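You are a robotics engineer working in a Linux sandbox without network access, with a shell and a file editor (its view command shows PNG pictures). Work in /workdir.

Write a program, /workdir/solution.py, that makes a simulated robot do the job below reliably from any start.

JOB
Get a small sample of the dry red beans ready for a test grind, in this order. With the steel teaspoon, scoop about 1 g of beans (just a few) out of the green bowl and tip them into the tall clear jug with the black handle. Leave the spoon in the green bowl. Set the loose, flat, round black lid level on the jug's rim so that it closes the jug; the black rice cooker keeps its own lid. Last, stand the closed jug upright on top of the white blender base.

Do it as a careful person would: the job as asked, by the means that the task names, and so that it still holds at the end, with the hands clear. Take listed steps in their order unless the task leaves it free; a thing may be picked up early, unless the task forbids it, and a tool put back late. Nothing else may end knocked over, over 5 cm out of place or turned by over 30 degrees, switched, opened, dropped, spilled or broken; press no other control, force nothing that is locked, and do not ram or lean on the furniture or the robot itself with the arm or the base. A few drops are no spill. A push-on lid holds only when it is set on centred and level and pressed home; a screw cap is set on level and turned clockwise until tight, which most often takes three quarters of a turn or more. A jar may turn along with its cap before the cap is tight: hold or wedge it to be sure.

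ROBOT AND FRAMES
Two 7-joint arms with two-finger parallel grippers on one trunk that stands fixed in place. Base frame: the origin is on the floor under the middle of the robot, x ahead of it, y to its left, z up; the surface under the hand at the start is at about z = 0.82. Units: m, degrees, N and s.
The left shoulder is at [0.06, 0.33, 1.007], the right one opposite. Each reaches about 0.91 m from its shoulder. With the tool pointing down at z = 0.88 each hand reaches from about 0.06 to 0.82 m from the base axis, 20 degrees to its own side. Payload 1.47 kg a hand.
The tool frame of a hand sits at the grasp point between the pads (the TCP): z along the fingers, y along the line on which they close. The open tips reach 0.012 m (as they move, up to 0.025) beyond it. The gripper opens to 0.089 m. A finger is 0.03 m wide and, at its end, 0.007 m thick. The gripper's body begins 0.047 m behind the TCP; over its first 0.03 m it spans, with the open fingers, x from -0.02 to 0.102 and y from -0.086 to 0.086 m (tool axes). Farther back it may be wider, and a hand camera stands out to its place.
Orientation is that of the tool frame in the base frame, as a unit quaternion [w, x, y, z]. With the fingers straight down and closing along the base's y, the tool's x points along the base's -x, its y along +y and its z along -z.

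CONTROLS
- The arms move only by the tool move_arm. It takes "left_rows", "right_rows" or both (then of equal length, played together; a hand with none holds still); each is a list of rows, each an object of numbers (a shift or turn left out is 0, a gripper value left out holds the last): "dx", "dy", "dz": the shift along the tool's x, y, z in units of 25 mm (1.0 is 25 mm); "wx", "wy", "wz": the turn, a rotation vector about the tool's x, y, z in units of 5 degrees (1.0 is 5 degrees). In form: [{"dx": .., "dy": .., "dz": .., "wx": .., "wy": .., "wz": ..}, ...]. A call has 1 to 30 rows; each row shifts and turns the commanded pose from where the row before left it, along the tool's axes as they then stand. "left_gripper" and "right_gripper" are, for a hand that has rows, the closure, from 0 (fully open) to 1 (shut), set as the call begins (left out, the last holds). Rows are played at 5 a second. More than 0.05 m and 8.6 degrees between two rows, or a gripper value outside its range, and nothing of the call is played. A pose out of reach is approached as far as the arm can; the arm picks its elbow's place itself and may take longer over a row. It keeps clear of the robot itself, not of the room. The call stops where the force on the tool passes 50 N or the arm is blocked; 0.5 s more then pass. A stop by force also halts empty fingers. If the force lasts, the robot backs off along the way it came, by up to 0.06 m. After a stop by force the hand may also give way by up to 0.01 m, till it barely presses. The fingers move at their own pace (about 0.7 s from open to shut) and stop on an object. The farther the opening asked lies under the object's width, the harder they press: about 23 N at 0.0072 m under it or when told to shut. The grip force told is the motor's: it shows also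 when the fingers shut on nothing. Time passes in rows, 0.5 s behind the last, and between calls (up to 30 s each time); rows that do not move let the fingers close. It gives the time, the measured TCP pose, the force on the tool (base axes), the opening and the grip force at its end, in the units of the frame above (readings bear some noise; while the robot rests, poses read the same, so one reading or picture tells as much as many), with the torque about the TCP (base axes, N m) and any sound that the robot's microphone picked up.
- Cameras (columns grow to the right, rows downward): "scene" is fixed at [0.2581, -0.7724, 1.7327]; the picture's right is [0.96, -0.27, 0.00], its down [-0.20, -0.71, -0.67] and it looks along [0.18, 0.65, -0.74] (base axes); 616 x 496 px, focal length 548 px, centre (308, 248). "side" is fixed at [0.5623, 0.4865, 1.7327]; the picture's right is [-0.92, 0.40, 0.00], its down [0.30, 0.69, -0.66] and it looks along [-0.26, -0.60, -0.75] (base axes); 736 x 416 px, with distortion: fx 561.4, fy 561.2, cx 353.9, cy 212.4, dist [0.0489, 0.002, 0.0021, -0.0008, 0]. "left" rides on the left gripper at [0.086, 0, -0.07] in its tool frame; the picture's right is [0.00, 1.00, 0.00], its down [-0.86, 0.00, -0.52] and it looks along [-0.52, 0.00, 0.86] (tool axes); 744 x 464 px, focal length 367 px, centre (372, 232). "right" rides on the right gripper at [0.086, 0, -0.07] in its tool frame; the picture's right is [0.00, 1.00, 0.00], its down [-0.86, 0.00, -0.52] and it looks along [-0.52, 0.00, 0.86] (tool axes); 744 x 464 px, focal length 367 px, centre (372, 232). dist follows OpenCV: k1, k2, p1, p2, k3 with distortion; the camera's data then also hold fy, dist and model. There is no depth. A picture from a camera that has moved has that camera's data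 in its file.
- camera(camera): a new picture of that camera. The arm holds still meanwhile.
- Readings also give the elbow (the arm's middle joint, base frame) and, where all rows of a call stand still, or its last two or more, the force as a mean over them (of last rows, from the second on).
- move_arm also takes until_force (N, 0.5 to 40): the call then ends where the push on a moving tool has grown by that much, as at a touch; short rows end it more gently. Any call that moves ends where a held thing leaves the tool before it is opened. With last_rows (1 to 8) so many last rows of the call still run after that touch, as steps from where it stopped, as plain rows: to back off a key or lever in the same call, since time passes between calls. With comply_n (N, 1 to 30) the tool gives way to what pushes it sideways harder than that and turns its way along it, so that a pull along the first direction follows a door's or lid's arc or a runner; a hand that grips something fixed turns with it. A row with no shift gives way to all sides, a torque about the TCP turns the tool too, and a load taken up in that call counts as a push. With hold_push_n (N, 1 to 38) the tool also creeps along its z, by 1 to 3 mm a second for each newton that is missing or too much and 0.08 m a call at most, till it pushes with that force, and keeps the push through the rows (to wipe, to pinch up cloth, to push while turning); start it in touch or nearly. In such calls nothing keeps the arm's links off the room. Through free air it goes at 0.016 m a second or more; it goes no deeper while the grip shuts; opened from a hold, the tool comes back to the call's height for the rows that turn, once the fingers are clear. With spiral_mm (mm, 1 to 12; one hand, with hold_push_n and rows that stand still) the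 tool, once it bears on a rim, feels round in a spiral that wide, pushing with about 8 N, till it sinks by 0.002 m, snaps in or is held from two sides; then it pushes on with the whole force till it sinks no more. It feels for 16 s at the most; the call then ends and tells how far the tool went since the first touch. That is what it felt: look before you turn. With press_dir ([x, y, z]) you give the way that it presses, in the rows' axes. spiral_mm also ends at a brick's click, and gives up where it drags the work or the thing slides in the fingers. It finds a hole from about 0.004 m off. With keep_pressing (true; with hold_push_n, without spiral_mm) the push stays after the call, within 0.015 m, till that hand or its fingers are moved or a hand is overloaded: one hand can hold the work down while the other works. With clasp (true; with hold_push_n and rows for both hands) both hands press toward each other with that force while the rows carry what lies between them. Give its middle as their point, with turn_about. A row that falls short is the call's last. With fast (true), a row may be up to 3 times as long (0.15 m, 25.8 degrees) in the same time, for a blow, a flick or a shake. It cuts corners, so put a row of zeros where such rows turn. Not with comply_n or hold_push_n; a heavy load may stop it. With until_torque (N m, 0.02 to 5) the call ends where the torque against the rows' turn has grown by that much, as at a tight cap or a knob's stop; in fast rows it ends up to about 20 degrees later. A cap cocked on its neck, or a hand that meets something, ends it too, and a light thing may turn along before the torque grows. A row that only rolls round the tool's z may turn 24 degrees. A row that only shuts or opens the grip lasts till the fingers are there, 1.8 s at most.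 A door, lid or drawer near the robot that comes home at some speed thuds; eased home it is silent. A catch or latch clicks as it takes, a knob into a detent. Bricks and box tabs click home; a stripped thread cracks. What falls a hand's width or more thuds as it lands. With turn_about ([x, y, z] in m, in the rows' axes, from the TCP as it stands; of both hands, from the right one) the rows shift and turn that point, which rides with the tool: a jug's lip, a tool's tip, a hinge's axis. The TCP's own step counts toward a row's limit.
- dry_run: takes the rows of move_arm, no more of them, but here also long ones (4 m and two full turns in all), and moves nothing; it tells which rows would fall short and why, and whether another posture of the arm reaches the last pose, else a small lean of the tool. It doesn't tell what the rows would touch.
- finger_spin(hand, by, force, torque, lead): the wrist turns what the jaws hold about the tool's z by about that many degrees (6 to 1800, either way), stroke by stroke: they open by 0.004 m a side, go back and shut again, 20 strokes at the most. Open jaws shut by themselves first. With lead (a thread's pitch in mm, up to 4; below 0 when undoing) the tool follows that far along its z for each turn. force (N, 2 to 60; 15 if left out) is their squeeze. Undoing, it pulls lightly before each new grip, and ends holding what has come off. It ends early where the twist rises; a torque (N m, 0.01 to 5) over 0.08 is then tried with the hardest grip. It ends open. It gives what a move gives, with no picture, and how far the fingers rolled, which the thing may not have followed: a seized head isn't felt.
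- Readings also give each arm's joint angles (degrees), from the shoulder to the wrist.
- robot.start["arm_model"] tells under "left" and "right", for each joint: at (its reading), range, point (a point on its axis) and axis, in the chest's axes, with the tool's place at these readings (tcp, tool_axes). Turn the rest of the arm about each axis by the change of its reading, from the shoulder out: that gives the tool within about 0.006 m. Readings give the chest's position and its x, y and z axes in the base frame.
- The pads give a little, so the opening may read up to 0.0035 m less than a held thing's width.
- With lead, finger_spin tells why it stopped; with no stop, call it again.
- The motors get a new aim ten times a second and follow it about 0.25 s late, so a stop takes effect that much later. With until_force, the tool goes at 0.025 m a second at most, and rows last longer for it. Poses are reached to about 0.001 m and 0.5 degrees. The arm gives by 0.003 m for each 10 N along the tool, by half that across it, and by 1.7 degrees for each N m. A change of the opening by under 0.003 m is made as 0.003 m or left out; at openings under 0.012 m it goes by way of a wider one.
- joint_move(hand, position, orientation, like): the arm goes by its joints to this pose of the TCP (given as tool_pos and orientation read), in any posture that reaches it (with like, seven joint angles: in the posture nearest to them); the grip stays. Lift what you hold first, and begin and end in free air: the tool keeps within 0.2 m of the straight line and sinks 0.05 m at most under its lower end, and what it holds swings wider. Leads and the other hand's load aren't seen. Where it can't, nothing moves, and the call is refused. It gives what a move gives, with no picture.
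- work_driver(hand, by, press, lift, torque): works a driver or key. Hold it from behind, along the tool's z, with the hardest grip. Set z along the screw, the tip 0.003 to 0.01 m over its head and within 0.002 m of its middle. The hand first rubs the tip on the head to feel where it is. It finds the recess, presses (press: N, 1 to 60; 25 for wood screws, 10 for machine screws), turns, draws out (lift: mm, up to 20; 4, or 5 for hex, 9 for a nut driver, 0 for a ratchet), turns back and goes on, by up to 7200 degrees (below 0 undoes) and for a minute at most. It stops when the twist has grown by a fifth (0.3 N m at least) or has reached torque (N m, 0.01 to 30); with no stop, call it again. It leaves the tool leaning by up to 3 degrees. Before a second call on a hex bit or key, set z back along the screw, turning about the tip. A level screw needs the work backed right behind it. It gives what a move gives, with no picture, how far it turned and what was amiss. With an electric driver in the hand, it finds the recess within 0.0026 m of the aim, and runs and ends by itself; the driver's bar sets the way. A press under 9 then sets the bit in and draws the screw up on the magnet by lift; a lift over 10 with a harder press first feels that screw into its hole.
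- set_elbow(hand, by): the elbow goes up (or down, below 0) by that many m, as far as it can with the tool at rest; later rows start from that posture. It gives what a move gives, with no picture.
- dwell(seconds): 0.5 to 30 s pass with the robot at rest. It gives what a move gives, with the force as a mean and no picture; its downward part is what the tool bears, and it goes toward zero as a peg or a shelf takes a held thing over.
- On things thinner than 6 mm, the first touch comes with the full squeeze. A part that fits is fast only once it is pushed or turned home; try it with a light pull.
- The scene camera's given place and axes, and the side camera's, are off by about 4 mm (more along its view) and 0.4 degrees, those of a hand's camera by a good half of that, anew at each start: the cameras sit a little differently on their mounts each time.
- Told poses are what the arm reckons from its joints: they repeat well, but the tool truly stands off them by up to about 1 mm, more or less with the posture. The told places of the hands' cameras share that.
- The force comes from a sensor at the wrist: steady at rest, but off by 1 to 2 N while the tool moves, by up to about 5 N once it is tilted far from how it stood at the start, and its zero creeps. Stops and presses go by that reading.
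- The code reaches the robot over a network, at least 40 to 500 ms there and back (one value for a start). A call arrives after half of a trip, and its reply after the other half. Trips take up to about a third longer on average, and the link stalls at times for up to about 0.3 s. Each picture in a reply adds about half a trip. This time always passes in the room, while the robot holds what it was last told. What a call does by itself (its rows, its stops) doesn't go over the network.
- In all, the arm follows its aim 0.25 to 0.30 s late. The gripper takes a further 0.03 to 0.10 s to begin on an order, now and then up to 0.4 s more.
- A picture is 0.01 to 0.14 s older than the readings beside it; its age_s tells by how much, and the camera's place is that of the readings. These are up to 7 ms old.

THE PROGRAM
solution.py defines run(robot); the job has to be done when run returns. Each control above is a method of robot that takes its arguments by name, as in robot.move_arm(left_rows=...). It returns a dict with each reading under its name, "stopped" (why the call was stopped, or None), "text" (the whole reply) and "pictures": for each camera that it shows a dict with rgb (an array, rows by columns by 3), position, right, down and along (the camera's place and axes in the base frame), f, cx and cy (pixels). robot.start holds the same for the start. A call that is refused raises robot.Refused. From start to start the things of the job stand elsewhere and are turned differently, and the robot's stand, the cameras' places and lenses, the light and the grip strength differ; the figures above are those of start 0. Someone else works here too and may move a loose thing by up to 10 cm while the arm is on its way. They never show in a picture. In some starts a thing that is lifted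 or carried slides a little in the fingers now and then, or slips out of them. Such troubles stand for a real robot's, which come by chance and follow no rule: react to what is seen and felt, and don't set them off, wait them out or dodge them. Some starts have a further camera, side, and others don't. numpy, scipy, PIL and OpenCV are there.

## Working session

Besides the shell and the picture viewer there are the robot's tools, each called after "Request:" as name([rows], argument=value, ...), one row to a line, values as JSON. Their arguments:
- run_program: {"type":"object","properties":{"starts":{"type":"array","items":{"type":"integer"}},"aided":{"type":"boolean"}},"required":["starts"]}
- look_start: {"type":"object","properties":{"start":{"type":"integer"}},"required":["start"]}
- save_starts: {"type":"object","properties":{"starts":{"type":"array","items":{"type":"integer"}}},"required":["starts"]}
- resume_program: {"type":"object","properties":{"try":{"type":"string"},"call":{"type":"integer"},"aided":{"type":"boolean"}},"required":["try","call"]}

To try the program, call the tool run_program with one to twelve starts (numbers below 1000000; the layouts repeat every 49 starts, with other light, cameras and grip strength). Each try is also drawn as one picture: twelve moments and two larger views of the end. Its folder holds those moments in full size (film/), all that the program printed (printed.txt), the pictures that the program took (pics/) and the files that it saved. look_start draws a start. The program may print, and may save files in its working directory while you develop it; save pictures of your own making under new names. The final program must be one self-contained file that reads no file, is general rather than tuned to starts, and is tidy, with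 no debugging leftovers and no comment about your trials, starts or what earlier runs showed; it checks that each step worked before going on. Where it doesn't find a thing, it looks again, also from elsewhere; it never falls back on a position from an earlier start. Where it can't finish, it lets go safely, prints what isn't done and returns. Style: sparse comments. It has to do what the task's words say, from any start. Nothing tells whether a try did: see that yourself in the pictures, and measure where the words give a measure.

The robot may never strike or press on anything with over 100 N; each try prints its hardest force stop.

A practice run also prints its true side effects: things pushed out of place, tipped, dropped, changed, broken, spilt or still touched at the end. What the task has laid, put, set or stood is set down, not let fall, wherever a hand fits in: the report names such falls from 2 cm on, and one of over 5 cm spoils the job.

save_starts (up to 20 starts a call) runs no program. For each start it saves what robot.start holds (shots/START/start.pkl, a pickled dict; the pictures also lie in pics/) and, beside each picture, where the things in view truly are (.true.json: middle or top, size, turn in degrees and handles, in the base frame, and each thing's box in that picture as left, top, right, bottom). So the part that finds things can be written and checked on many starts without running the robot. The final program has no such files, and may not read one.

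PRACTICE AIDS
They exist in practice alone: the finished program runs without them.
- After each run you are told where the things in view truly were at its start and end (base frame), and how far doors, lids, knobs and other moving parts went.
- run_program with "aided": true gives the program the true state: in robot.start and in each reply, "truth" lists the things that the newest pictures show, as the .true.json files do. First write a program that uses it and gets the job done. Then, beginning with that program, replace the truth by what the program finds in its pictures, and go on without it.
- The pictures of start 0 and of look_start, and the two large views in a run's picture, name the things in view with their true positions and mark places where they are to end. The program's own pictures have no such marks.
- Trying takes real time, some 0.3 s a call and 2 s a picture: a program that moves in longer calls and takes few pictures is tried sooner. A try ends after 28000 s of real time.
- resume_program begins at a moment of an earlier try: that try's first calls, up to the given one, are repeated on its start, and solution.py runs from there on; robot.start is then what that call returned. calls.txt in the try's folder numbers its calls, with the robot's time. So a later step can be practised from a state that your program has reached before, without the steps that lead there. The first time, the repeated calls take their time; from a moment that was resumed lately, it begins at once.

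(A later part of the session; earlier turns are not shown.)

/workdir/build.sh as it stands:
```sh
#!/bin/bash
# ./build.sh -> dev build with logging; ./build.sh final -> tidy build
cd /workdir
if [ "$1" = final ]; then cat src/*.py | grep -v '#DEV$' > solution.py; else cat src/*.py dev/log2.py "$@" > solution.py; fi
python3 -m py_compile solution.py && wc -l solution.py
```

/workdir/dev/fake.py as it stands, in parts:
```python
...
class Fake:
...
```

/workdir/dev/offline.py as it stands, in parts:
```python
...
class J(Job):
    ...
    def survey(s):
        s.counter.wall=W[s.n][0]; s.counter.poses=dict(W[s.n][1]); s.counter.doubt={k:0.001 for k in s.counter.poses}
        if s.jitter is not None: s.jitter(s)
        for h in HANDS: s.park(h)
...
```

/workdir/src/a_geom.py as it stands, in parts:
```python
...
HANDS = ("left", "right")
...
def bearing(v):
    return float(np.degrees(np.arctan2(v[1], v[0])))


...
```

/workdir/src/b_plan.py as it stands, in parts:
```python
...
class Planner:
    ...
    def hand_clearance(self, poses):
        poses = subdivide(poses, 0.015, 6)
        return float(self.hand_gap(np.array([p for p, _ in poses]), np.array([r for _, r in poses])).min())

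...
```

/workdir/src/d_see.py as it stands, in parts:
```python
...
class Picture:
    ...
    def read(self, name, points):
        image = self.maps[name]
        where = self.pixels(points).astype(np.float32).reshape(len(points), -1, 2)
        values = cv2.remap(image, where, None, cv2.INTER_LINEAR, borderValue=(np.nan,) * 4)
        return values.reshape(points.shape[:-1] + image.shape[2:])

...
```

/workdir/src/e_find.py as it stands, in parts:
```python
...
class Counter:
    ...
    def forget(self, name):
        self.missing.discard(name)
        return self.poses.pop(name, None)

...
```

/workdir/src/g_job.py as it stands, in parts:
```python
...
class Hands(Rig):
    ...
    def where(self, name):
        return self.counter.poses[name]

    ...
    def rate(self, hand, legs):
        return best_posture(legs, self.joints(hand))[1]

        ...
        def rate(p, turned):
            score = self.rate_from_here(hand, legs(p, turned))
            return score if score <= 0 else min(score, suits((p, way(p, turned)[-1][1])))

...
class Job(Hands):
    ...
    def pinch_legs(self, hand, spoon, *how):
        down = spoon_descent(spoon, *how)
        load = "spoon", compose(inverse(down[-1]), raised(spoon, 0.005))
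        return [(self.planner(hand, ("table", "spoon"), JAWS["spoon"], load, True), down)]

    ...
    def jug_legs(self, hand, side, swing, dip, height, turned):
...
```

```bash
            return [(self.planner(hand), [(at(self.where("jug")[0], 0.375) - r @ CAMERA_AT, r)])]

        options = [(abs(more) / 300, (more, roll)) for more in (0, -45, 45, -90, 90, 180) for roll in (-20, 20)]
        self.travel(hand, legs(*self.choose(options, lambda *how: self.rate(hand, legs(*how)), "look into the jug")))
        MARK(self, 'injug')  #DEV
        return self.check_way(hand, "jug", self.where("jug"), lambda: [self.pose(hand)], ())

    def leave_spoon(self):
        if "spoon" in self.counter.poses:
            self.take_spoon()
        if not self.held:
            return
        hand = self.holder
        way = lambda yaw: gripping(self.in_hand, into_bowl(self.where("bowl")[0], yaw) + laying(self.where("bowl")[0], yaw))
        legs = lambda yaw: [(self.planner(hand, ("bowl", "table"), 0.024), way(yaw) + [raised(backed(way(yaw)[-1], 0.05), 0.1)])]
        handle_end = lambda yaw: at(self.where("bowl")[0] - 0.085 * heading(yaw), 0.07)
        now = bearing(self.held_pose()[1][:, 0])
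        options = [(abs(wrap(yaw - now)) / 600 + 2 * max(0.1 - self.counter.room_at(handle_end(yaw), ["bowl"]), 0), (yaw,)) for yaw in YAWS]
        self.park(other(hand))
        yaw, = self.choose(options, lambda yaw: self.rate(hand, legs(yaw)), "lay the spoon in the bowl")
        self.dip_into_bowl(lambda: way(yaw), legs(yaw))
        self.go(hand, *way(yaw)[4:], step=0.005, degrees=2.5)
        self.check_hold()
        self.release()
        self.counter.extra["spoon handle"] = [[*handle_end(yaw)[:2], 0.015, TABLE + 0.05, TABLE + 0.09]]
        MARK(self, 'laid')  #DEV
        self.picture(hand)
        self.withdraw(hand)
        MARK(self, 'laid')  #DEV
        self.look(hand)

    # ------------------------------------------------------------ lid

    def lid_legs(self, hand, yaw, lean):
        lid = self.where("lid")
        down = lid_descent(lid, yaw, lean)
        load = "lid", compose(inverse(down[-1]), lid)
        return [(self.planner(hand, ("lid",), JAWS["lid"], ahead=True), down),
                (self.planner(hand, ("lid", "table"), 2 * KNOB_R, load, True), [down[-1], raised(down[-1], JUG_H + 0.04)])]

    def seating_leg(self, hand, in_hand, yaw):
        """Down onto the jug's rim and off again, with the tool's x toward yaw."""
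        r = attitude(yaw - bearing(in_hand[1][0]))
        down = gripping(in_hand, [(at(self.where("jug")[0], height), r) for height in (JUG_H + 0.04, JUG_H + 0.008, LID_SEAT)])
        return [(self.planner(hand, ("lid", "jug"), JAWS["lid"], ("lid", in_hand), True), down + [backed(down[-1], 0.05)])]

    def take_lid(self):
        lid = self.where("lid")
        seats = functools.cache(lambda hand, lean, yaw: self.rate(hand, self.seating_leg(hand, compose(inverse(lid_descent(lid, 0, lean)[-1]), lid), yaw)))
        takes = functools.cache(lambda hand, *how: self.rate(hand, self.lid_legs(hand, *how)))
        options = [(0.1 * (hand == "left") + abs(lean) / 100 + abs(turned) / 600 + abs(yaw - 180) / 1000, (hand, yaw, lean, turned))
                   for hand in HANDS for yaw in range(0, 360, 45) for lean in (0, -15, 15, -30, 30) for turned in range(-135, 181, 45)]
        rate = lambda hand, yaw, lean, turned: takes(hand, yaw, lean) > 0 and min(takes(hand, yaw, lean), seats(hand, lean, (yaw + turned) % 360))
        hand, *how, _ = self.choose(options, rate, "take the lid")
        self.park(other(hand))
        self.withdraw(hand)
        self.grip(hand, JAWS["lid"])
        self.travel(hand, self.lid_legs(hand, *how))
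        self.close_in(hand, "lid", lambda: lid_descent(self.where("lid"), *how), ("lid",))
        self.see_held([self.take_hold(hand, "lid")])
        self.go(hand, raised(self.pose(hand), 0.02), step=0.005)
        self.go(hand, raised(self.pose(hand), JUG_H + 0.02), step=0.025)
        self.see_held([self.look(hand)])

    def close_jug(self):
        if "jug" in self.counter.poses:
            if not self.held:
                self.take_lid()
            self.seat_lid()
        self.confirm("closed jug")

    def seat_lid(self):
        hand, counter = self.holder, self.counter
        self.park(other(hand), self.where("jug")[0] + 0.12 * UP)
        now = bearing(self.pose(hand)[1][:, 0])
        options = [(abs(turned) / 500, (now + turned,)) for turned in range(-165, 181, 15)]
        yaw, = self.choose(options, lambda yaw: self.rate(hand, self.seating_leg(hand, self.in_hand, yaw)), "put the lid on the jug")
        way = lambda: self.seating_leg(hand, self.in_hand, yaw)[0][1]
        was = self.where("jug")
        self.travel(hand, self.seating_leg(hand, self.in_hand, yaw))
        self.see_held([self.check_way(hand, "jug", was, way, ("jug",))])
        if counter.doubt["jug"] > 0.004:
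            self.look_at(self.where("jug")[0] + 0.1 * UP)
            self.check_way(hand, "jug", was, way, ("jug",))
        self.creep(hand, way()[0], way()[1])
        self.lower(5)
        lid = self.held_pose()[0]
        SAY('   seat', np.round(1000 * (lid - at(self.where('jug')[0], LID_SEAT)), 1))  #DEV
        if abs(lid[2] - TABLE - LID_SEAT) > 0.005:
            counter.doubt["jug"] = 0.02
            self.go(hand, raised(self.pose(hand), 0.05), step=0.01)
            raise Trouble("the lid does not sink into the jug's mouth")
        self.release()
        jug = counter.forget("jug")
        counter.expect("closed jug", jug[0], bearing(jug[1][:, 0]), 0.01)
        self.look(hand)

    # ------------------------------------------------------------ jug

    def mounting_legs(self, hand, in_hand, jug, height, turned):
        load, touch = ("closed jug", in_hand), ("closed jug", "table") + ("base",) * self.on_base(jug, BASE_R)
        over = gripping(in_hand, carrying(jug, self.where("base")[0], height, turned))
        seat = raised(over[-1], BASE_H - height)
        return [(self.planner(hand, touch, 0.018, load, True), over),
                (self.planner(hand, ("closed jug", "base"), JAWS["closed jug"], load, True), [over[-1], seat]),
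                (self.planner(hand, (), JAWS["closed jug"], ahead=True, load=()), [seat, backed(seat, 0.08)])]

    def on_base(self, jug, within):
        return bool(np.linalg.norm(jug[0] - at(self.where("base")[0], BASE_H)) < within)

    def jug_legs(self, hand, side, swing, dip, height, turned):
        jug = self.where("closed jug")
        down = jug_descent(jug, side, swing, dip)
        legs = [(self.planner(hand, ("closed jug",), JAWS["closed jug"], ahead=True), down)]
        self.counter.poses.pop("closed jug")
        legs += self.mounting_legs(hand, compose(inverse(down[-1]), jug), jug, height, turned)
        self.counter.poses["closed jug"] = jug
        return legs

    CARRIES = [(abs(turned) / 600 + 2 * (height - BASE_H - 0.04), (height, turned))
               for height in (BASE_H + 0.04, 0.28) for turned in (0, -35, 35, -70, 70, -110, 110)]

    def take_jug(self):
        options = [(abs(dip - 43) / 70 + abs(swing - 20) / 80 + penalty, (hand, side, swing, dip, *carry)) for hand in HANDS
                   for side in (-1, 1) for swing, dip in ((20, 43), (28, 43), (22, 35), (22, 52)) for penalty, carry in self.CARRIES]
        hand, *how = self.choose(options, lambda hand, *how: self.rate(hand, self.jug_legs(hand, *how)), "put the jug on the base")
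        self.park(other(hand), self.where("closed jug")[0] + 0.12 * UP)
        self.withdraw(hand)
        self.grip(hand, JAWS["closed jug"])
        self.travel(hand, self.jug_legs(hand, *how))
        self.close_in(hand, "closed jug", lambda: jug_descent(self.where("closed jug"), *how[:3]), ("closed jug",))
        self.empty_force = self.pose(hand)[1].T @ self.feel(hand)
        self.take_hold(hand, "closed jug")
        self.keep_level = True
        self.go(hand, raised(self.pose(hand), 0.04), step=0.004)

    def see_jug(self):
        """The jug sags in the grip, which only the other hand's camera can tell."""
        return self.see_held([self.picture(self.holder), self.picture(other(self.holder))])

    def mount_jug(self):
        if self.held or not self.on_base(self.where("closed jug"), 0.015):
            if not self.held:
                self.take_jug()
            self.stand_jug()
        self.confirm("closed jug")
        if not self.on_base(self.where("closed jug"), 0.015):
            raise Trouble("the jug stands off the middle of the base")

    def stand_jug(self):
        hand = self.holder
        self.see_jug()
        self.park(other(hand), self.where("base")[0] + (BASE_H + 0.06) * UP)
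        self.look(hand)
        jug, was = self.held_pose(), self.where("base")
        rate = lambda *how: self.rate_from_here(hand, self.mounting_legs(hand, self.in_hand, jug, *how))
        height, turned = self.choose(self.CARRIES, rate, "carry the jug to the base")
        way = lambda height: carrying(jug, self.where("base")[0], height, turned)
        self.bring(way(height)[1:2], step=0.015, degrees=3)
        self.check_way(hand, "base", was, lambda: gripping(self.in_hand, way(height)[1:]), ())
        self.bring(way(height)[2:], step=0.015, degrees=3)
        for height in (BASE_H + 0.03, BASE_H + 0.015):
            self.see_jug()
            self.creep(hand, *gripping(self.in_hand, way(height)[2:]))
        self.lower(12)
        pose = self.release()
        self.counter.expect("closed jug", at(pose[0], BASE_H), bearing(pose[1][:, 0]), 0.02)
        self.counter.sighted.clear()
        self.look(hand)

    def clear_away(self):
        for hand in HANDS:
            self.park(hand)

    # ------------------------------------------------------------ setbacks

    def recover(self):
        """Get back to a state from which the step can be taken up again."""
        if self.held:
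            self.feel(self.holder)
        if self.held and not self.holding():
            name, pose = self.held, self.let_go()
            self.counter.expect(name, at(pose[0], 0), bearing(pose[1][:, 0]), 0.1)
            self.counter.missing.add(name)
        for hand in HANDS:
            self.withdraw(hand)
        self.find_missing()
        if self.held == "spoon" and self.keep_level and self.setbacks >= 2:
            self.tip_back()
        if self.held and self.setbacks % 3 == 0:
            self.lay_spoon_aside() if self.held == "spoon" else self.put_aside()

    def give_up(self):
        for action in (self.recover, self.put_aside, self.clear_away):
            try:
                if self.held or action != self.put_aside:
                    action()
            except Trouble as trouble:
                print(f"While stopping: {trouble}")


def run(robot):
    job = Job(robot)
    steps = [("finding the things", job.survey), ("tipping the beans into the jug", job.fetch_beans),
             ("leaving the spoon in the bowl", job.leave_spoon), ("closing the jug", job.close_jug),
             ("standing the jug on the base", job.mount_jug), ("moving the hands clear", job.clear_away)]
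    while steps:
        try:
            SAY('STEP', steps[0][0], job.setbacks)  #DEV
            if job.setbacks:
                job.recover()
            steps[0][1]()
            steps, job.setbacks = steps[1:], 0
        except Trouble as trouble:
            SAY('TROUBLE', trouble)  #DEV
            job.setbacks += 1
            if job.setbacks > 8:
                job.give_up()
                print(f"Stopped: {trouble}. Not done: " + ", ".join(what for what, _ in steps) + ".")
                return
    print(f"Done, with {job.beans} beans in the jug.")
E
python3 - <<'E'
def sub(path, old, new, count=1):
    s=open(path).read(); assert old in s, (path, old[:60]); open(path,'w').write(s.replace(old,new,count))
sub('/workdir/src/f_rig.py','''        self.keep_level = False
''','''        self.keep_level, self.empty_force = False, np.zeros(3)
''')
E
cat > dev/offline.py <<'E'
exec(open('/workdir/dev/lib.py').read())
exec(open('/workdir/dev/fake.py').read())
import re
W=pickle.load(open('tmp/world.pkl','rb'))
class Stub:
    def __init__(s,tool): s.tool=tool; s.eye=tool[0]
def camera_offset(p): return np.zeros(3),0
def beans_show_in_jug(*a): return True
Counter.refit=lambda self,name,pose,*a:(pose,1,1)
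def _upd(self,p): self.sighted|=set(self.poses)
Counter.update=_upd
Counter.measure_wall=lambda *a:None
said=[]
def SAY(*a):
    if a[0]=='   best': said.append(f'{a[1].split()[0][:4]}{str(a[2]).replace(" ","").replace("left","L").replace("right","R").replace(chr(39),"")}{a[3]}')
class J(Job):
    def picture(s,hand,data=None): return Stub(s.pose(hand))
    def survey(s):
        s.counter.wall=W[s.n][0]; s.counter.poses=dict(W[s.n][1]); s.counter.doubt={k:0.001 for k in s.counter.poses}
        if s.jitter is not None: s.jitter(s)
        for h in HANDS: s.park(h)
    def see_held(s,p): return True
    def holding(s): return True
    def count_beans(s): return s.script.pop(0)
    def grip(s,hand,o): return Job.grip(s,hand,o or {0.02:0.007,0.075:0.052,0.032:0.018}.get(round(s.opening(hand),3),0.007))
    def touch(s,hand,shift,force,step=0):
        s.go(hand,(s.pose(hand)[0]+0.42*shift,s.pose(hand)[1])); return True
    def lower(s,f):
        z=s.held_pose()[0][2]-TABLE; floor=LID_SEAT if z>0.19 else BASE_H if z>0.14 else 0
        s.go(s.holder,raised(s.pose(s.holder),floor-z))
    def feel(s,hand): return np.zeros(3)
def jitter(seed):
    def f(j):
        rng=np.random.default_rng([j.n,seed]); c=j.counter
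        for name in rng.permutation(['spoon','jug','lid','bowl'])[:2]:
            p,r=c.poses.pop(name)
            for _ in range(100):
                q=p+rng.uniform(0.04,0.1)*heading(rng.uniform(0,360)),turn(UP,rng.uniform(-40,40))@r
                mine=np.array(posts_of(name,q)); others=np.array([x for v in c.posts().values() for x in v if x[2]!=0.12 or x[3]==TABLE])
                gap=np.linalg.norm(mine[:,None,:2]-others[:,:2],axis=2)-mine[:,2:3]-others[:,2]
                if gap.min()>0.015 and q[0][0]>c.wall-0.6 and abs(q[0][1])<0.45: break
            else: q=p,r
            c.poses[name]=q
    return f
def one(n,jitter=None):
    f=Fake(n); f.st['stopped']=None; j=J(f); j.n=n; j.jitter=jitter; j.script=[5,2,2,0,2,2,0]+[0]*9; said.clear(); t0=time.time(); res=''
    steps=[j.survey,j.fetch_beans,j.leave_spoon,j.close_jug,j.mount_jug,j.clear_away]
    while steps:
        try:
            if j.setbacks: j.recover()
            steps[0](); steps.pop(0); j.setbacks=0
        except Trouble as t:
            res+=f'[{steps[0].__name__}: {t}]'; j.setbacks+=1
            if j.setbacks>int(os.environ.get('TRIES',1)): res='FAIL '+res; break
    sc=lambda w:float(re.search(r'[-0-9.]+$',w).group())
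    print(n,res or 'ok',f'cpu{time.time()-t0:.0f}',*[w.replace('array([','').replace(',0.82])','').replace('np.float64','') for w in said if sc(w)<0.25 or w[:4]=='reac' or os.environ.get('ALL')],flush=True)
if __name__=='__main__':
    for n in map(int,sys.argv[1:]): one(n,jitter(int(os.environ['JIT'])) if os.environ.get('JIT') else None)
E
./build.sh && export OMP_NUM_THREADS=1 && (ALL=1 python3 dev/offline.py 0 1 & ALL=1 python3 dev/offline.py 11 17; wait)
```

```text
1763 solution.py
0 ok cpu8 reac(L,15,0,0.002,180)0.65 put(0.28,0.1,-45)0.55 scoo(0,(0,35,85))0.7 take(L,25,15)0.7 scoo(0,(0,35,85))0.7 tip(0.04,(0,72,0))0.7 scoo(-30,(-30,35,85))0.65 tip((-30,35,85),)0.7 tip((-30,35,85),)0.7 scoo(0,(0,35,85))0.47 tip((0,35,85),)0.7 tip((0,35,85),)0.7 look(0,-20)0.7 lay(0,)0.7 take(R,180,0,0)0.7 put(180.0,)0.7 put(L,1,20,43,0.19,0)0.62 carr(0.19,0)0.7
11 ok cpu12 scoo(-30,(-30,35,85))0.65 take(L,25,15)0.7 scoo(-30,(-30,35,85))0.65 tip(0.04,(-30,58,0))0.7 scoo(0,(0,35,-85))0.53 tip((0,35,85),)0.7 tip((0,35,85),)0.7 scoo(-30,(-30,35,85))0.47 tip((-30,35,85),)0.7 tip((-30,35,85),)0.7 look(0,-20)0.7 lay(-30,)0.7 take(R,180,0,0)0.7 put(180.0,)0.7 put(L,1,20,43,0.19,0)0.62 carr(0.19,0)0.7
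1 ok cpu6 scoo(0,(0,35,85))0.7 take(L,35,35)0.19 scoo(0,(0,35,85))0.7 tip(0.04,(0,58,0))0.7 scoo(30,(30,35,85))0.65 tip((30,35,85),)0.7 tip((30,35,85),)0.7 scoo(60,(60,72,0))0.65 tip((60,72,0),)0.7 tip((60,72,0),)0.7 look(0,-20)0.7 lay(60,)0.69 take(L,180,-15,0)0.45 put(-179.99999998509108,)0.7 put(L,1,20,43,0.19,0)0.62 carr(0.19,0)0.7
17 ok cpu11 scoo(0,(0,35,85))0.7 take(L,25,15)0.7 scoo(0,(0,35,85))0.7 tip(0.04,(0,35,85))0.7 scoo(30,(30,35,-85))0.43 tip((30,35,-85),)0.7 tip((30,35,-85),)0.7 scoo(0,(0,35,85))0.47 tip((0,35,85),)0.7 tip((0,35,85),)0.7 look(0,-20)0.7 lay(0,)0.7 take(R,180,-30,0)0.4 put(180.0,)0.7 put(R,-1,20,43,0.19,0)0.62 carr(0.19,0)0.7
```

```bash
cd /workdir && export OMP_NUM_THREADS=1 && (python3 dev/offline.py $(seq 0 2 48) > tmp/o1.txt & python3 dev/offline.py $(seq 1 2 47) > tmp/o2.txt; wait); sort -n tmp/o1.txt tmp/o2.txt | grep -v -E "^[0-9]+ ok cpu[0-9]+$" | cut -c1-220
```

```text
0 ok cpu8 reac(L,15,0,0.002,180)0.65
1 ok cpu6 take(L,35,35)0.19
2 FAIL [fetch_beans: no clear way to reach the spoon][fetch_beans: no clear way to reach the spoon] cpu0
3 ok cpu27 scoo(120,(60,72,0))0.2
4 ok cpu6 reac(L,15,0,0.002,180)0.65
15 ok cpu8 reac(L,25,25,-0.025,0)0.6
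19 ok cpu9 reac(L,15,0,-0.025,0)0.62
27 ok cpu6 take(L,12,0)0.15
28 ok cpu14 scoo(30,(0,35,85))0.08 scoo(30,(0,35,85))-0.1
29 FAIL [mount_jug: no clear way to put the jug on the base][mount_jug: no clear way to put the jug on the base] cpu14 scoo(30,(30,35,85))0.22
32 ok cpu10 take(L,12,0)0.23
41 ok cpu8 reac(L,15,0,0.002,180)0.65
42 ok cpu7 scoo(0,(0,35,85))0.22
```

```bash
cd /workdir && export OMP_NUM_THREADS=1 && cat > tmp/t11.py <<'E'
src=open('/workdir/dev/offline.py').read().split("if __name__")[0]; exec(src)
def setup(n):
    f=Fake(n); f.st['stopped']=None; j=J(f); j.n=n; j.jitter=None; j.survey(); 
    print(n,'wall',round(j.counter.wall,3),{k:(v[0][:2].round(3).tolist(),round(bearing(v[1][:,0]))) for k,v in j.counter.poses.items()}); return j
j=setup(2); sp=j.where('spoon')
for hand in HANDS:
  for how in ((15,0,0.002,0),(0,0,0.002,0),(0,0,0.002,180),(0,0,-0.025,180),(0,0,-0.025,0),(25,25,-0.025,0),(35,35,0.002,180)):
    L=j.pinch_legs(hand,sp,*how); print(hand,how,round(L[0][0].hand_clearance(L[0][1]),4),round(j.rate(hand,L),2))
j=setup(29); j.counter.forget('spoon'); j.counter.forget('lid'); j.counter.poses['closed jug']=j.counter.forget('jug')
for hand in HANDS:
 for side in (-1,1):
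  for turned in (0,-35,35,-70,70,-110,110):
    L=j.jug_legs(hand,side,20,43,0.19,turned); print(hand,side,turned,[round(p.hand_clearance(w),3) for p,w in L],[round(j.rate(hand,L[:k]),2) for k in (1,2,3,4)])
E
python3 tmp/t11.py
```

```text
2 wall 0.845 {'bowl': ([0.346, 0.04], 180), 'lid': ([0.453, -0.143], -120), 'base': ([0.651, 0.116], 53), 'spoon': ([0.256, 0.18], 0), 'jug': ([0.426, 0.18], 180), 'cooker': ([0.619, 0.4], 0), 'yellow': ([0.288, 0.389], 18), 'blue': ([0.387, 0.521], 18)}
left (15, 0, 0.002, 0) -0.0287 -1.0
left (0, 0, 0.002, 0) -0.028 -1.0
left (0, 0, 0.002, 180) -0.017 -1.0
left (0, 0, -0.025, 180) -0.015 -1.0
left (0, 0, -0.025, 0) -0.025 -1.0
left (25, 25, -0.025, 0) 0.0153 -0.79
left (35, 35, 0.002, 180) -0.0728 -1.0
right (15, 0, 0.002, 0) -0.0287 -1.0
right (0, 0, 0.002, 0) -0.028 -1.0
right (0, 0, 0.002, 180) -0.017 -1.0
right (0, 0, -0.025, 180) -0.015 -1.0
right (0, 0, -0.025, 0) -0.025 -1.0
right (25, 25, -0.025, 0) 0.0153 -1.0
right (35, 35, 0.002, 180) -0.0728 -1.0
29 wall 0.9 {'bowl': ([0.508, -0.06], 180), 'lid': ([0.416, -0.324], 132), 'base': ([0.802, 0.01], 34), 'spoon': ([0.296, 0.207], -140), 'jug': ([0.529, 0.147], 1), 'cooker': ([0.778, 0.295], 0), 'yellow': ([0.45, 0.29], 21), 'blue': ([0.549, 0.419], 18), 'red': ([0.45, 0.547], 18)}
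left -1 0 [-0.051, -0.051, 0.08, 0.112] [-1.0, -1.0, -1.0, -1.0]
left -1 -35 [-0.051, -0.051, 0.08, 0.112] [-1.0, -1.0, -1.0, -1.0]
left -1 35 [-0.051, -0.051, 0.08, 0.087] [-1.0, -1.0, -1.0, -1.0]
left -1 -70 [-0.051, -0.051, 0.08, 0.112] [-1.0, -1.0, -1.0, -1.0]
left -1 70 [-0.051, -0.051, 0.069, 0.069] [-1.0, -1.0, -1.0, -1.0]
left -1 -110 [-0.051, -0.051, 0.08, 0.112] [-1.0, -1.0, -1.0, -1.0]
left -1 110 [-0.051, -0.051, 0.063, 0.063] [-1.0, -1.0, -1.0, -1.0]
left 1 0 [0.009, 0.022, 0.08, 0.112] [-1.0, -1.0, -1.0, -1.0]
left 1 -35 [0.009, 0.022, 0.08, 0.112] [-1.0, -1.0, -1.0, -1.0]
left 1 35 [0.009, 0.022, 0.08, 0.103] [-1.0, -1.0, -1.0, -1.0]
left 1 -70 [0.009, 0.022, 0.08, 0.112] [-1.0, -1.0, -1.0, -1.0]
left 1 70 [0.009, 0.022, 0.065, 0.065] [-1.0, -1.0, -1.0, -1.0]
left 1 -110 [0.009, 0.02, 0.08, 0.112] [-1.0, -1.0, -1.0, -1.0]
left 1 110 [0.009, 0.022, 0.065, 0.065] [-1.0, -1.0, -1.0, -1.0]
right -1 0 [-0.051, -0.051, 0.08, 0.112] [-1.0, -1.0, -1.0, -1.0]
right -1 -35 [-0.051, -0.051, 0.08, 0.112] [-1.0, -1.0, -1.0, -1.0]
right -1 35 [-0.051, -0.051, 0.08, 0.087] [-1.0, -1.0, -1.0, -1.0]
right -1 -70 [-0.051, -0.051, 0.08, 0.112] [-1.0, -1.0, -1.0, -1.0]
right -1 70 [-0.051, -0.051, 0.069, 0.069] [-1.0, -1.0, -1.0, -1.0]
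right -1 -110 [-0.051, -0.051, 0.08, 0.112] [-1.0, -1.0, -1.0, -1.0]
right -1 110 [-0.051, -0.051, 0.063, 0.063] [-1.0, -1.0, -1.0, -1.0]
right 1 0 [0.009, 0.022, 0.08, 0.112] [-1.0, -1.0, -1.0, -1.0]
right 1 -35 [0.009, 0.022, 0.08, 0.112] [-1.0, -1.0, -1.0, -1.0]
right 1 35 [0.009, 0.022, 0.08, 0.103] [-1.0, -1.0, -1.0, -1.0]
right 1 -70 [0.009, 0.022, 0.08, 0.112] [-1.0, -1.0, -1.0, -1.0]
right 1 70 [0.009, 0.022, 0.065, 0.065] [-1.0, -1.0, -1.0, -1.0]
right 1 -110 [0.009, 0.02, 0.08, 0.112] [-1.0, -1.0, -1.0, -1.0]
right 1 110 [0.009, 0.022, 0.065, 0.065] [-1.0, -1.0, -1.0, -1.0]
```

```bash
cd /workdir && python3 - <<'E'
import cv2,numpy as np
ims=[cv2.imread(f'shots/{n}/pics/000_scene.png') for n in (2,29)]
cv2.imwrite('tmp/m.png',np.hstack(ims))
E
```

```text
(no output)
```

View /workdir/tmp/m.png

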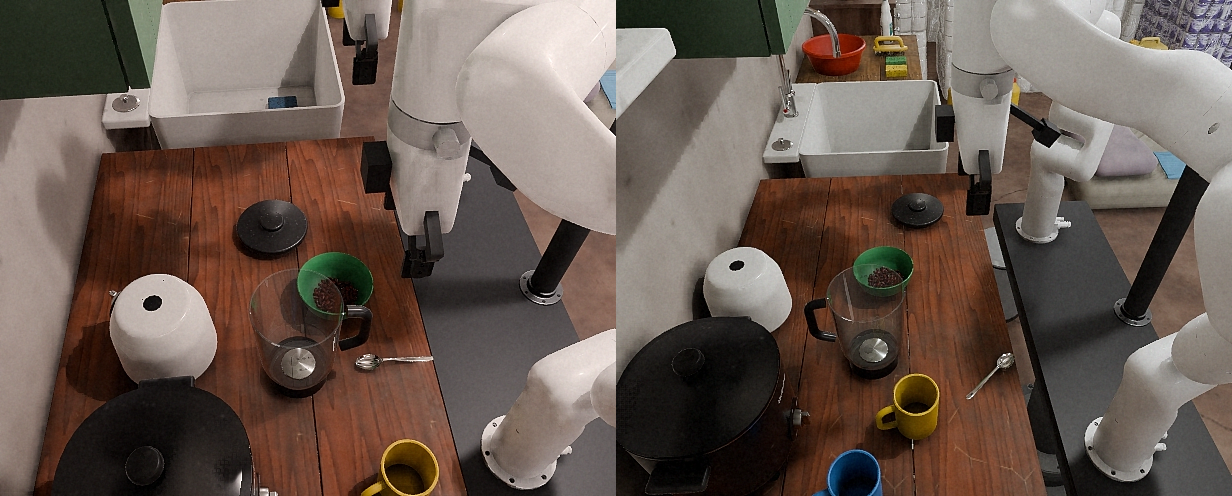

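```bash
cd /workdir && ./build.sh && export OMP_NUM_THREADS=1 && (JIT=1 nohup python3 dev/offline.py $(seq 0 48) > tmp/j1.txt 2>&1 &)
```

```text
1763 solution.py
```

Request:
run_program(starts=[0,3,4,5,6,7,8,9], aided=true)

```text
start 0: the program ran to its end; ended at 409 s after 248 calls; force stops 0; side effects: none; picture: runs/017_start0/film.png
truly, at the start (base frame, m): teaspoon middle [0.279, 0.057, 0.827], turned 121.0 degrees; plastic bowl middle [0.39, -0.114, 0.85], turned 180.0 degrees; blender jug middle [0.445, 0.026, 0.923], turned 180.0 degrees; blender lid middle [0.416, -0.317, 0.839], turned -121.0 degrees; blender middle [0.685, -0.29, 0.895], turned -23.0 degrees; rice cooker lid middle [0.663, 0.246, 1.035], turned -90.0 degrees; plastic mug middle [0.348, 0.242, 0.868], turned 20.0 degrees; rice cooker heat dial middle [0.533, 0.246, 0.872], turned to 210.0 degrees (shut 210.0, open 0.0)
truly, at the end (base frame, m): teaspoon middle [0.359, -0.113, 0.864], turned -1.0 degrees; plastic bowl middle [0.39, -0.114, 0.85], turned 180.0 degrees; blender jug middle [0.664, -0.288, 1.073], turned 176.0 degrees; blender lid middle [0.689, -0.288, 1.182], turned -125.0 degrees; blender middle [0.685, -0.29, 0.895], turned -23.0 degrees; plastic mug middle [0.348, 0.502, 0.868], turned 20.0 degrees; plastic mug middle [0.448, 0.372, 0.868], turned 20.0 degrees; plastic mug middle [0.348, 0.242, 0.868], turned 20.0 degrees
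truly, parts that move: rice cooker heat dial turns from 210 (shut) to 0 (open) degrees: 210 at the start, 210 to 210 on the way, 210 at the end; blender drive turns from 0 (shut) to 180 (open) degrees: -0 at the start, -0 to -0 on the way, -0 at the end; blender speed dial turns from 0 (shut) to 120 (open) degrees: 0 at the start, 0 to 0 on the way, 0 at the end
Done, with 4 beans in the jug.

start 3: the program ran to its end; ended at 568 s after 241 calls; force stops 0; side effects: none; picture: runs/017_start3/film.png
truly, at the start (base frame, m): teaspoon middle [0.246, 0.162, 0.827], turned -178.0 degrees; plastic bowl middle [0.39, 0.034, 0.85], turned 180.0 degrees; blender jug middle [0.445, 0.174, 0.923], turned 180.0 degrees; blender lid middle [0.26, -0.174, 0.839], turned -9.0 degrees; blender middle [0.583, -0.003, 0.895], turned 90.0 degrees; blender drive middle [0.583, -0.003, 0.966], turned to -0.0 degrees (shut 0.0, open 180.0); blender speed dial middle [0.676, -0.003, 0.905], turned to 0.0 degrees (shut 0.0, open 120.0)
truly, at the end (base frame, m): teaspoon middle [0.397, -0.003, 0.868], turned 95.0 degrees; plastic bowl middle [0.391, 0.034, 0.85], turned 178.0 degrees; blender jug middle [0.445, 0.174, 0.923], turned 180.0 degrees; blender lid middle [0.26, -0.174, 0.839], turned -9.0 degrees; blender middle [0.583, -0.003, 0.895], turned 90.0 degrees; plastic mug middle [0.348, 0.39, 0.868], turned 20.0 degrees; plastic mug middle [0.448, 0.52, 0.868], turned 20.0 degrees; plastic mug middle [0.348, 0.65, 0.868], turned 20.0 degrees; rice cooker heat dial middle [0.533, 0.394, 0.872], turned to 210.0 degrees (shut 210.0, open 0.0)
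truly, parts that move: blender drive turns from 0 (shut) to 180 (open) degrees: -0 at the start, -0 to -0 on the way, -0 at the end; blender speed dial turns from 0 (shut) to 120 (open) degrees: 0 at the start, 0 to 0 on the way, 0 at the end; rice cooker heat dial turns from 210 (shut) to 0 (open) degrees: 210 at the start, 210 to 210 on the way, 210 at the end; kettle lid turns from 0 (shut) to 82 (open) degrees: -0 at the start, -0 to -0 on the way, -0 at the end
While stopping: cannot find the spoon
Stopped: cannot find the spoon. Not done: tipping the beans into the jug, leaving the spoon in the bowl, closing the jug, standing the jug on the base, moving the hands clear.

start 4: the program ran to its end; ended at 877 s after 482 calls; force stops 0; side effects: bowl beans was pushed out of place; teaspoon was dropped, not set down; picture: runs/017_start4/film.png
truly, at the start (base frame, m): teaspoon middle [0.225, 0.178, 0.827], turned -102.0 degrees; plastic bowl middle [0.32, -0.115, 0.85], turned -52.0 degrees; blender jug middle [0.412, 0.13, 0.923], turned 180.0 degrees; blender lid middle [0.386, -0.389, 0.839], turned -85.0 degrees; blender middle [0.718, -0.161, 0.895], turned 99.0 degrees
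truly, at the end (base frame, m): teaspoon middle [0.429, 0.133, 0.888], turned -6.0 degrees; plastic bowl middle [0.33, 0.05, 0.85], turned -57.0 degrees; blender jug middle [0.412, 0.13, 0.923], turned 180.0 degrees; blender lid middle [0.386, -0.389, 0.839], turned -85.0 degrees; blender middle [0.718, -0.161, 0.895], turned 99.0 degrees; plastic mug middle [0.315, 0.606, 0.868], turned 20.0 degrees; plastic mug middle [0.415, 0.476, 0.868], turned 20.0 degrees; plastic mug middle [0.315, 0.346, 0.868], turned 20.0 degrees; rice cooker lid middle [0.63, 0.35, 1.035], turned -90.0 degrees; rice cooker heat dial middle [0.5, 0.35, 0.872], turned to 210.0 degrees (shut 210.0, open 0.0)
truly, parts that move: rice cooker heat dial turns from 210 (shut) to 0 (open) degrees: 210 at the start, 210 to 210 on the way, 210 at the end; blender drive turns from 0 (shut) to 180 (open) degrees: -0 at the start, -0 to -0 on the way, -0 at the end; blender speed dial turns from 0 (shut) to 120 (open) degrees: 0 at the start, 0 to 0 on the way, 0 at the end
Stopped: the spoon is not between the fingers. Not done: leaving the spoon in the bowl, closing the jug, standing the jug on the base, moving the hands clear.

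start 5: the program ran to its end; ended at 325 s after 230 calls; force stops 0; side effects: none; picture: runs/017_start5/film.png
truly, at the start (base frame, m): teaspoon middle [0.218, 0.129, 0.827], turned -72.0 degrees; plastic bowl middle [0.39, -0.162, 0.85], turned 180.0 degrees; blender jug middle [0.445, -0.022, 0.923], turned 180.0 degrees; blender lid middle [0.354, -0.358, 0.839], turned -128.0 degrees; blender middle [0.697, -0.096, 0.895], turned 73.0 degrees; plastic mug middle [0.348, 0.194, 0.868], turned 20.0 degrees; rice cooker lid middle [0.663, 0.198, 1.035], turned -90.0 degrees; rice cooker heat dial middle [0.533, 0.198, 0.872], turned to 210.0 degrees (shut 210.0, open 0.0); plastic mug middle [0.448, 0.324, 0.868], turned 20.0 degrees; rice cooker middle [0.663, 0.198, 0.915], turned -90.0 degrees; blender drive middle [0.697, -0.096, 0.966], turned to -0.0 degrees (shut 0.0, open 180.0)
truly, at the end (base frame, m): teaspoon middle [0.405, -0.19, 0.864], turned 119.0 degrees; plastic bowl middle [0.39, -0.163, 0.85], turned 178.0 degrees; blender jug middle [0.674, -0.096, 1.073], turned 178.0 degrees; blender lid middle [0.699, -0.1, 1.182], turned -136.0 degrees; blender middle [0.697, -0.096, 0.895], turned 73.0 degrees; plastic mug middle [0.348, 0.454, 0.868], turned 20.0 degrees; plastic mug middle [0.448, 0.324, 0.868], turned 20.0 degrees
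truly, parts that move: rice cooker heat dial turns from 210 (shut) to 0 (open) degrees: 210 at the start, 210 to 210 on the way, 210 at the end; blender drive turns from 0 (shut) to 180 (open) degrees: -0 at the start, -0 to -0 on the way, -0 at the end; blender speed dial turns from 0 (shut) to 120 (open) degrees: 0 at the start, 0 to 0 on the way, 0 at the end
Done, with 4 beans in the jug.

start 6: the program ran to its end; ended at 426 s after 286 calls; force stops 0; side effects: none; picture: runs/017_start6/film.png
truly, at the start (base frame, m): teaspoon middle [0.3, 0.005, 0.827], turned 0.0 degrees; plastic bowl middle [0.474, -0.17, 0.85], turned 74.0 degrees; blender jug middle [0.445, 0.005, 0.923], turned 180.0 degrees; blender lid middle [0.403, -0.386, 0.839], turned 158.0 degrees; blender middle [0.728, -0.039, 0.895], turned -83.0 degrees; rice cooker lid middle [0.663, 0.225, 1.035], turned -90.0 degrees; plastic mug middle [0.348, 0.221, 0.868], turned 20.0 degrees; rice cooker heat dial middle [0.533, 0.225, 0.872], turned to 210.0 degrees (shut 210.0, open 0.0); blender speed dial middle [0.636, -0.051, 0.905], turned to 0.0 degrees (shut 0.0, open 120.0); plastic mug middle [0.448, 0.351, 0.868], turned 20.0 degrees; blender drive middle [0.728, -0.039, 0.966], turned to -0.0 degrees (shut 0.0, open 180.0); rice cooker middle [0.663, 0.225, 0.915], turned -90.0 degrees
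truly, at the end (base frame, m): teaspoon middle [0.499, -0.184, 0.865], turned 150.0 degrees; plastic bowl middle [0.472, -0.169, 0.85], turned 73.0 degrees; blender jug middle [0.711, -0.038, 1.073], turned -179.0 degrees; blender lid middle [0.739, -0.038, 1.182], turned 160.0 degrees; blender middle [0.728, -0.039, 0.895], turned -83.0 degrees; plastic mug middle [0.348, 0.481, 0.868], turned 20.0 degrees; plastic mug middle [0.448, 0.351, 0.868], turned 20.0 degrees; plastic mug middle [0.348, 0.221, 0.868], turned 20.0 degrees
truly, parts that move: rice cooker heat dial turns from 210 (shut) to 0 (open) degrees: 210 at the start, 210 to 210 on the way, 210 at the end; blender speed dial turns from 0 (shut) to 120 (open) degrees: 0 at the start, 0 to 0 on the way, 0 at the end; blender drive turns from 0 (shut) to 180 (open) degrees: -0 at the start, -0 to -0 on the way, -0 at the end; left food cupboard door turns from 0 (shut) to 108 (open) degrees: 0 at the start, 0 to 0 on the way, 0 at the end
Done, with 4 beans in the jug.

start 7: the program ran to its end; ended at 606 s after 386 calls; force stops 0; side effects: none; picture: runs/017_start7/film.png
truly, at the start (base frame, m): teaspoon middle [0.381, 0.25, 0.827], turned 179.0 degrees; plastic bowl middle [0.272, -0.188, 0.85], turned -126.0 degrees; blender jug middle [0.445, 0.12, 0.923], turned 180.0 degrees; blender lid middle [0.506, -0.221, 0.839], turned 39.0 degrees; blender middle [0.684, 0.038, 0.895], turned -132.0 degrees; rice cooker lid middle [0.663, 0.34, 1.035], turned -90.0 degrees; plastic mug middle [0.348, 0.336, 0.868], turned 20.0 degrees; blender speed dial middle [0.615, 0.099, 0.905], turned to 0.0 degrees (shut 0.0, open 120.0); blender drive middle [0.684, 0.038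, 0.966], turned to -0.0 degrees (shut 0.0, open 180.0)
truly, at the end (base frame, m): teaspoon middle [0.243, -0.171, 0.865], turned -30.0 degrees; plastic bowl middle [0.27, -0.187, 0.85], turned -123.0 degrees; blender jug middle [0.661, 0.039, 1.073], turned -179.0 degrees; blender lid middle [0.687, 0.037, 1.182], turned -29.0 degrees; blender middle [0.684, 0.038, 0.895], turned -132.0 degrees; plastic mug middle [0.348, 0.596, 0.868], turned 20.0 degrees; plastic mug middle [0.348, 0.336, 0.868], turned 20.0 degrees; plastic mug middle [0.448, 0.466, 0.868], turned 20.0 degrees; duster middle [0.55, -0.701, 1.459], its own corners [[0.534, -0.578, 1.355], [0.533, -0.812, 1.371], [0.571, -0.815, 1.355], [0.569, -0.583, 1.372]], 13% lying open
truly, parts that move: blender speed dial turns from 0 (shut) to 120 (open) degrees: 0 at the start, 0 to 0 on the way, 0 at the end; blender drive turns from 0 (shut) to 180 (open) degrees: -0 at the start, -0 to -0 on the way, 0 at the end; rice cooker heat dial turns from 210 (shut) to 0 (open) degrees: 210 at the start, 210 to 210 on the way, 210 at the end
Done, with 4 beans in the jug.

start 8: the program ran to its end; ended at 749 s after 473 calls; force stops 0; side effects: bowl beans was pushed out of place; picture: runs/017_start8/film.png
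truly, at the start (base frame, m): teaspoon middle [0.243, 0.148, 0.827], turned 84.0 degrees; plastic bowl middle [0.39, -0.145, 0.85], turned 180.0 degrees; blender jug middle [0.445, -0.005, 0.923], turned 180.0 degrees; blender lid middle [0.412, -0.332, 0.839], turned 122.0 degrees; blender middle [0.69, -0.095, 0.895], turned -92.0 degrees; plastic mug middle [0.348, 0.211, 0.868], turned 20.0 degrees; blender speed dial middle [0.597, -0.092, 0.905], turned to 0.0 degrees (shut 0.0, open 120.0)
truly, at the end (base frame, m): teaspoon middle [0.467, -0.167, 0.875], turned -31.0 degrees; plastic bowl middle [0.52, -0.196, 0.85], turned 178.0 degrees; blender jug middle [0.669, -0.097, 1.073], turned -175.0 degrees; blender lid middle [0.696, -0.094, 1.182], turned 127.0 degrees; blender middle [0.69, -0.095, 0.895], turned -92.0 degrees; plastic mug middle [0.348, 0.471, 0.868], turned 20.0 degrees; plastic mug middle [0.448, 0.341, 0.868], turned 20.0 degrees; duster middle [0.55, -0.701, 1.459], its own corners [[0.534, -0.578, 1.355], [0.533, -0.812, 1.371], [0.571, -0.815, 1.355], [0.569, -0.583, 1.372]], 13% lying open
truly, parts that move: blender speed dial turns from 0 (shut) to 120 (open) degrees: 0 at the start, 0 to 0 on the way, 0 at the end; rice cooker heat dial turns from 210 (shut) to 0 (open) degrees: 210 at the start, 210 to 210 on the way, 210 at the end; blender drive turns from 0 (shut) to 180 (open) degrees: -0 at the start, -0 to -0 on the way, 0 at the end; kettle lid turns from 0 (shut) to 82 (open) degrees: -0 at the start, -0 to -0 on the way, -0 at the end
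Done, with 4 beans in the jug.

start 9: the program ran to its end; ended at 322 s after 200 calls; force stops 0; side effects: teaspoon is still touched; picture: runs/017_start9/film.png
truly, at the start (base frame, m): teaspoon middle [0.238, 0.212, 0.827], turned 72.0 degrees; plastic bowl middle [0.433, -0.06, 0.85], turned 180.0 degrees; blender jug middle [0.488, 0.08, 0.923], turned 180.0 degrees; blender lid middle [0.447, -0.262, 0.839], turned -132.0 degrees; blender middle [0.736, -0.135, 0.895], turned 62.0 degrees; plastic mug middle [0.391, 0.296, 0.868], turned 20.0 degrees; rice cooker lid middle [0.706, 0.3, 1.035], turned -90.0 degrees; rice cooker heat dial middle [0.576, 0.3, 0.872], turned to 210.0 degrees (shut 210.0, open 0.0)
truly, at the end (base frame, m): teaspoon middle [0.274, 0.471, 1.2], turned 118.0 degrees; plastic bowl middle [0.436, -0.059, 0.85], turned -179.0 degrees; blender jug middle [0.488, 0.08, 0.923], turned 180.0 degrees; blender lid middle [0.447, -0.262, 0.839], turned -132.0 degrees; blender middle [0.736, -0.135, 0.895], turned 62.0 degrees; plastic mug middle [0.391, 0.556, 0.868], turned 20.0 degrees; plastic mug middle [0.391, 0.296, 0.868], turned 20.0 degrees; plastic mug middle [0.491, 0.426, 0.868], turned 20.0 degrees
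truly, parts that move: rice cooker heat dial turns from 210 (shut) to 0 (open) degrees: 210 at the start, 210 to 210 on the way, 210 at the end; blender drive turns from 0 (shut) to 180 (open) degrees: -0 at the start, -0 to -0 on the way, -0 at the end; blender speed dial turns from 0 (shut) to 120 (open) degrees: 0 at the start, 0 to 0 on the way, 0 at the end
While stopping: no clear way to put the spoon down
While stopping: no clear way to put the spoon down
Stopped: the left arm did not take the posture asked. Not done: tipping the beans into the jug, leaving the spoon in the bowl, closing the jug, standing the jug on the base, moving the hands clear.
```

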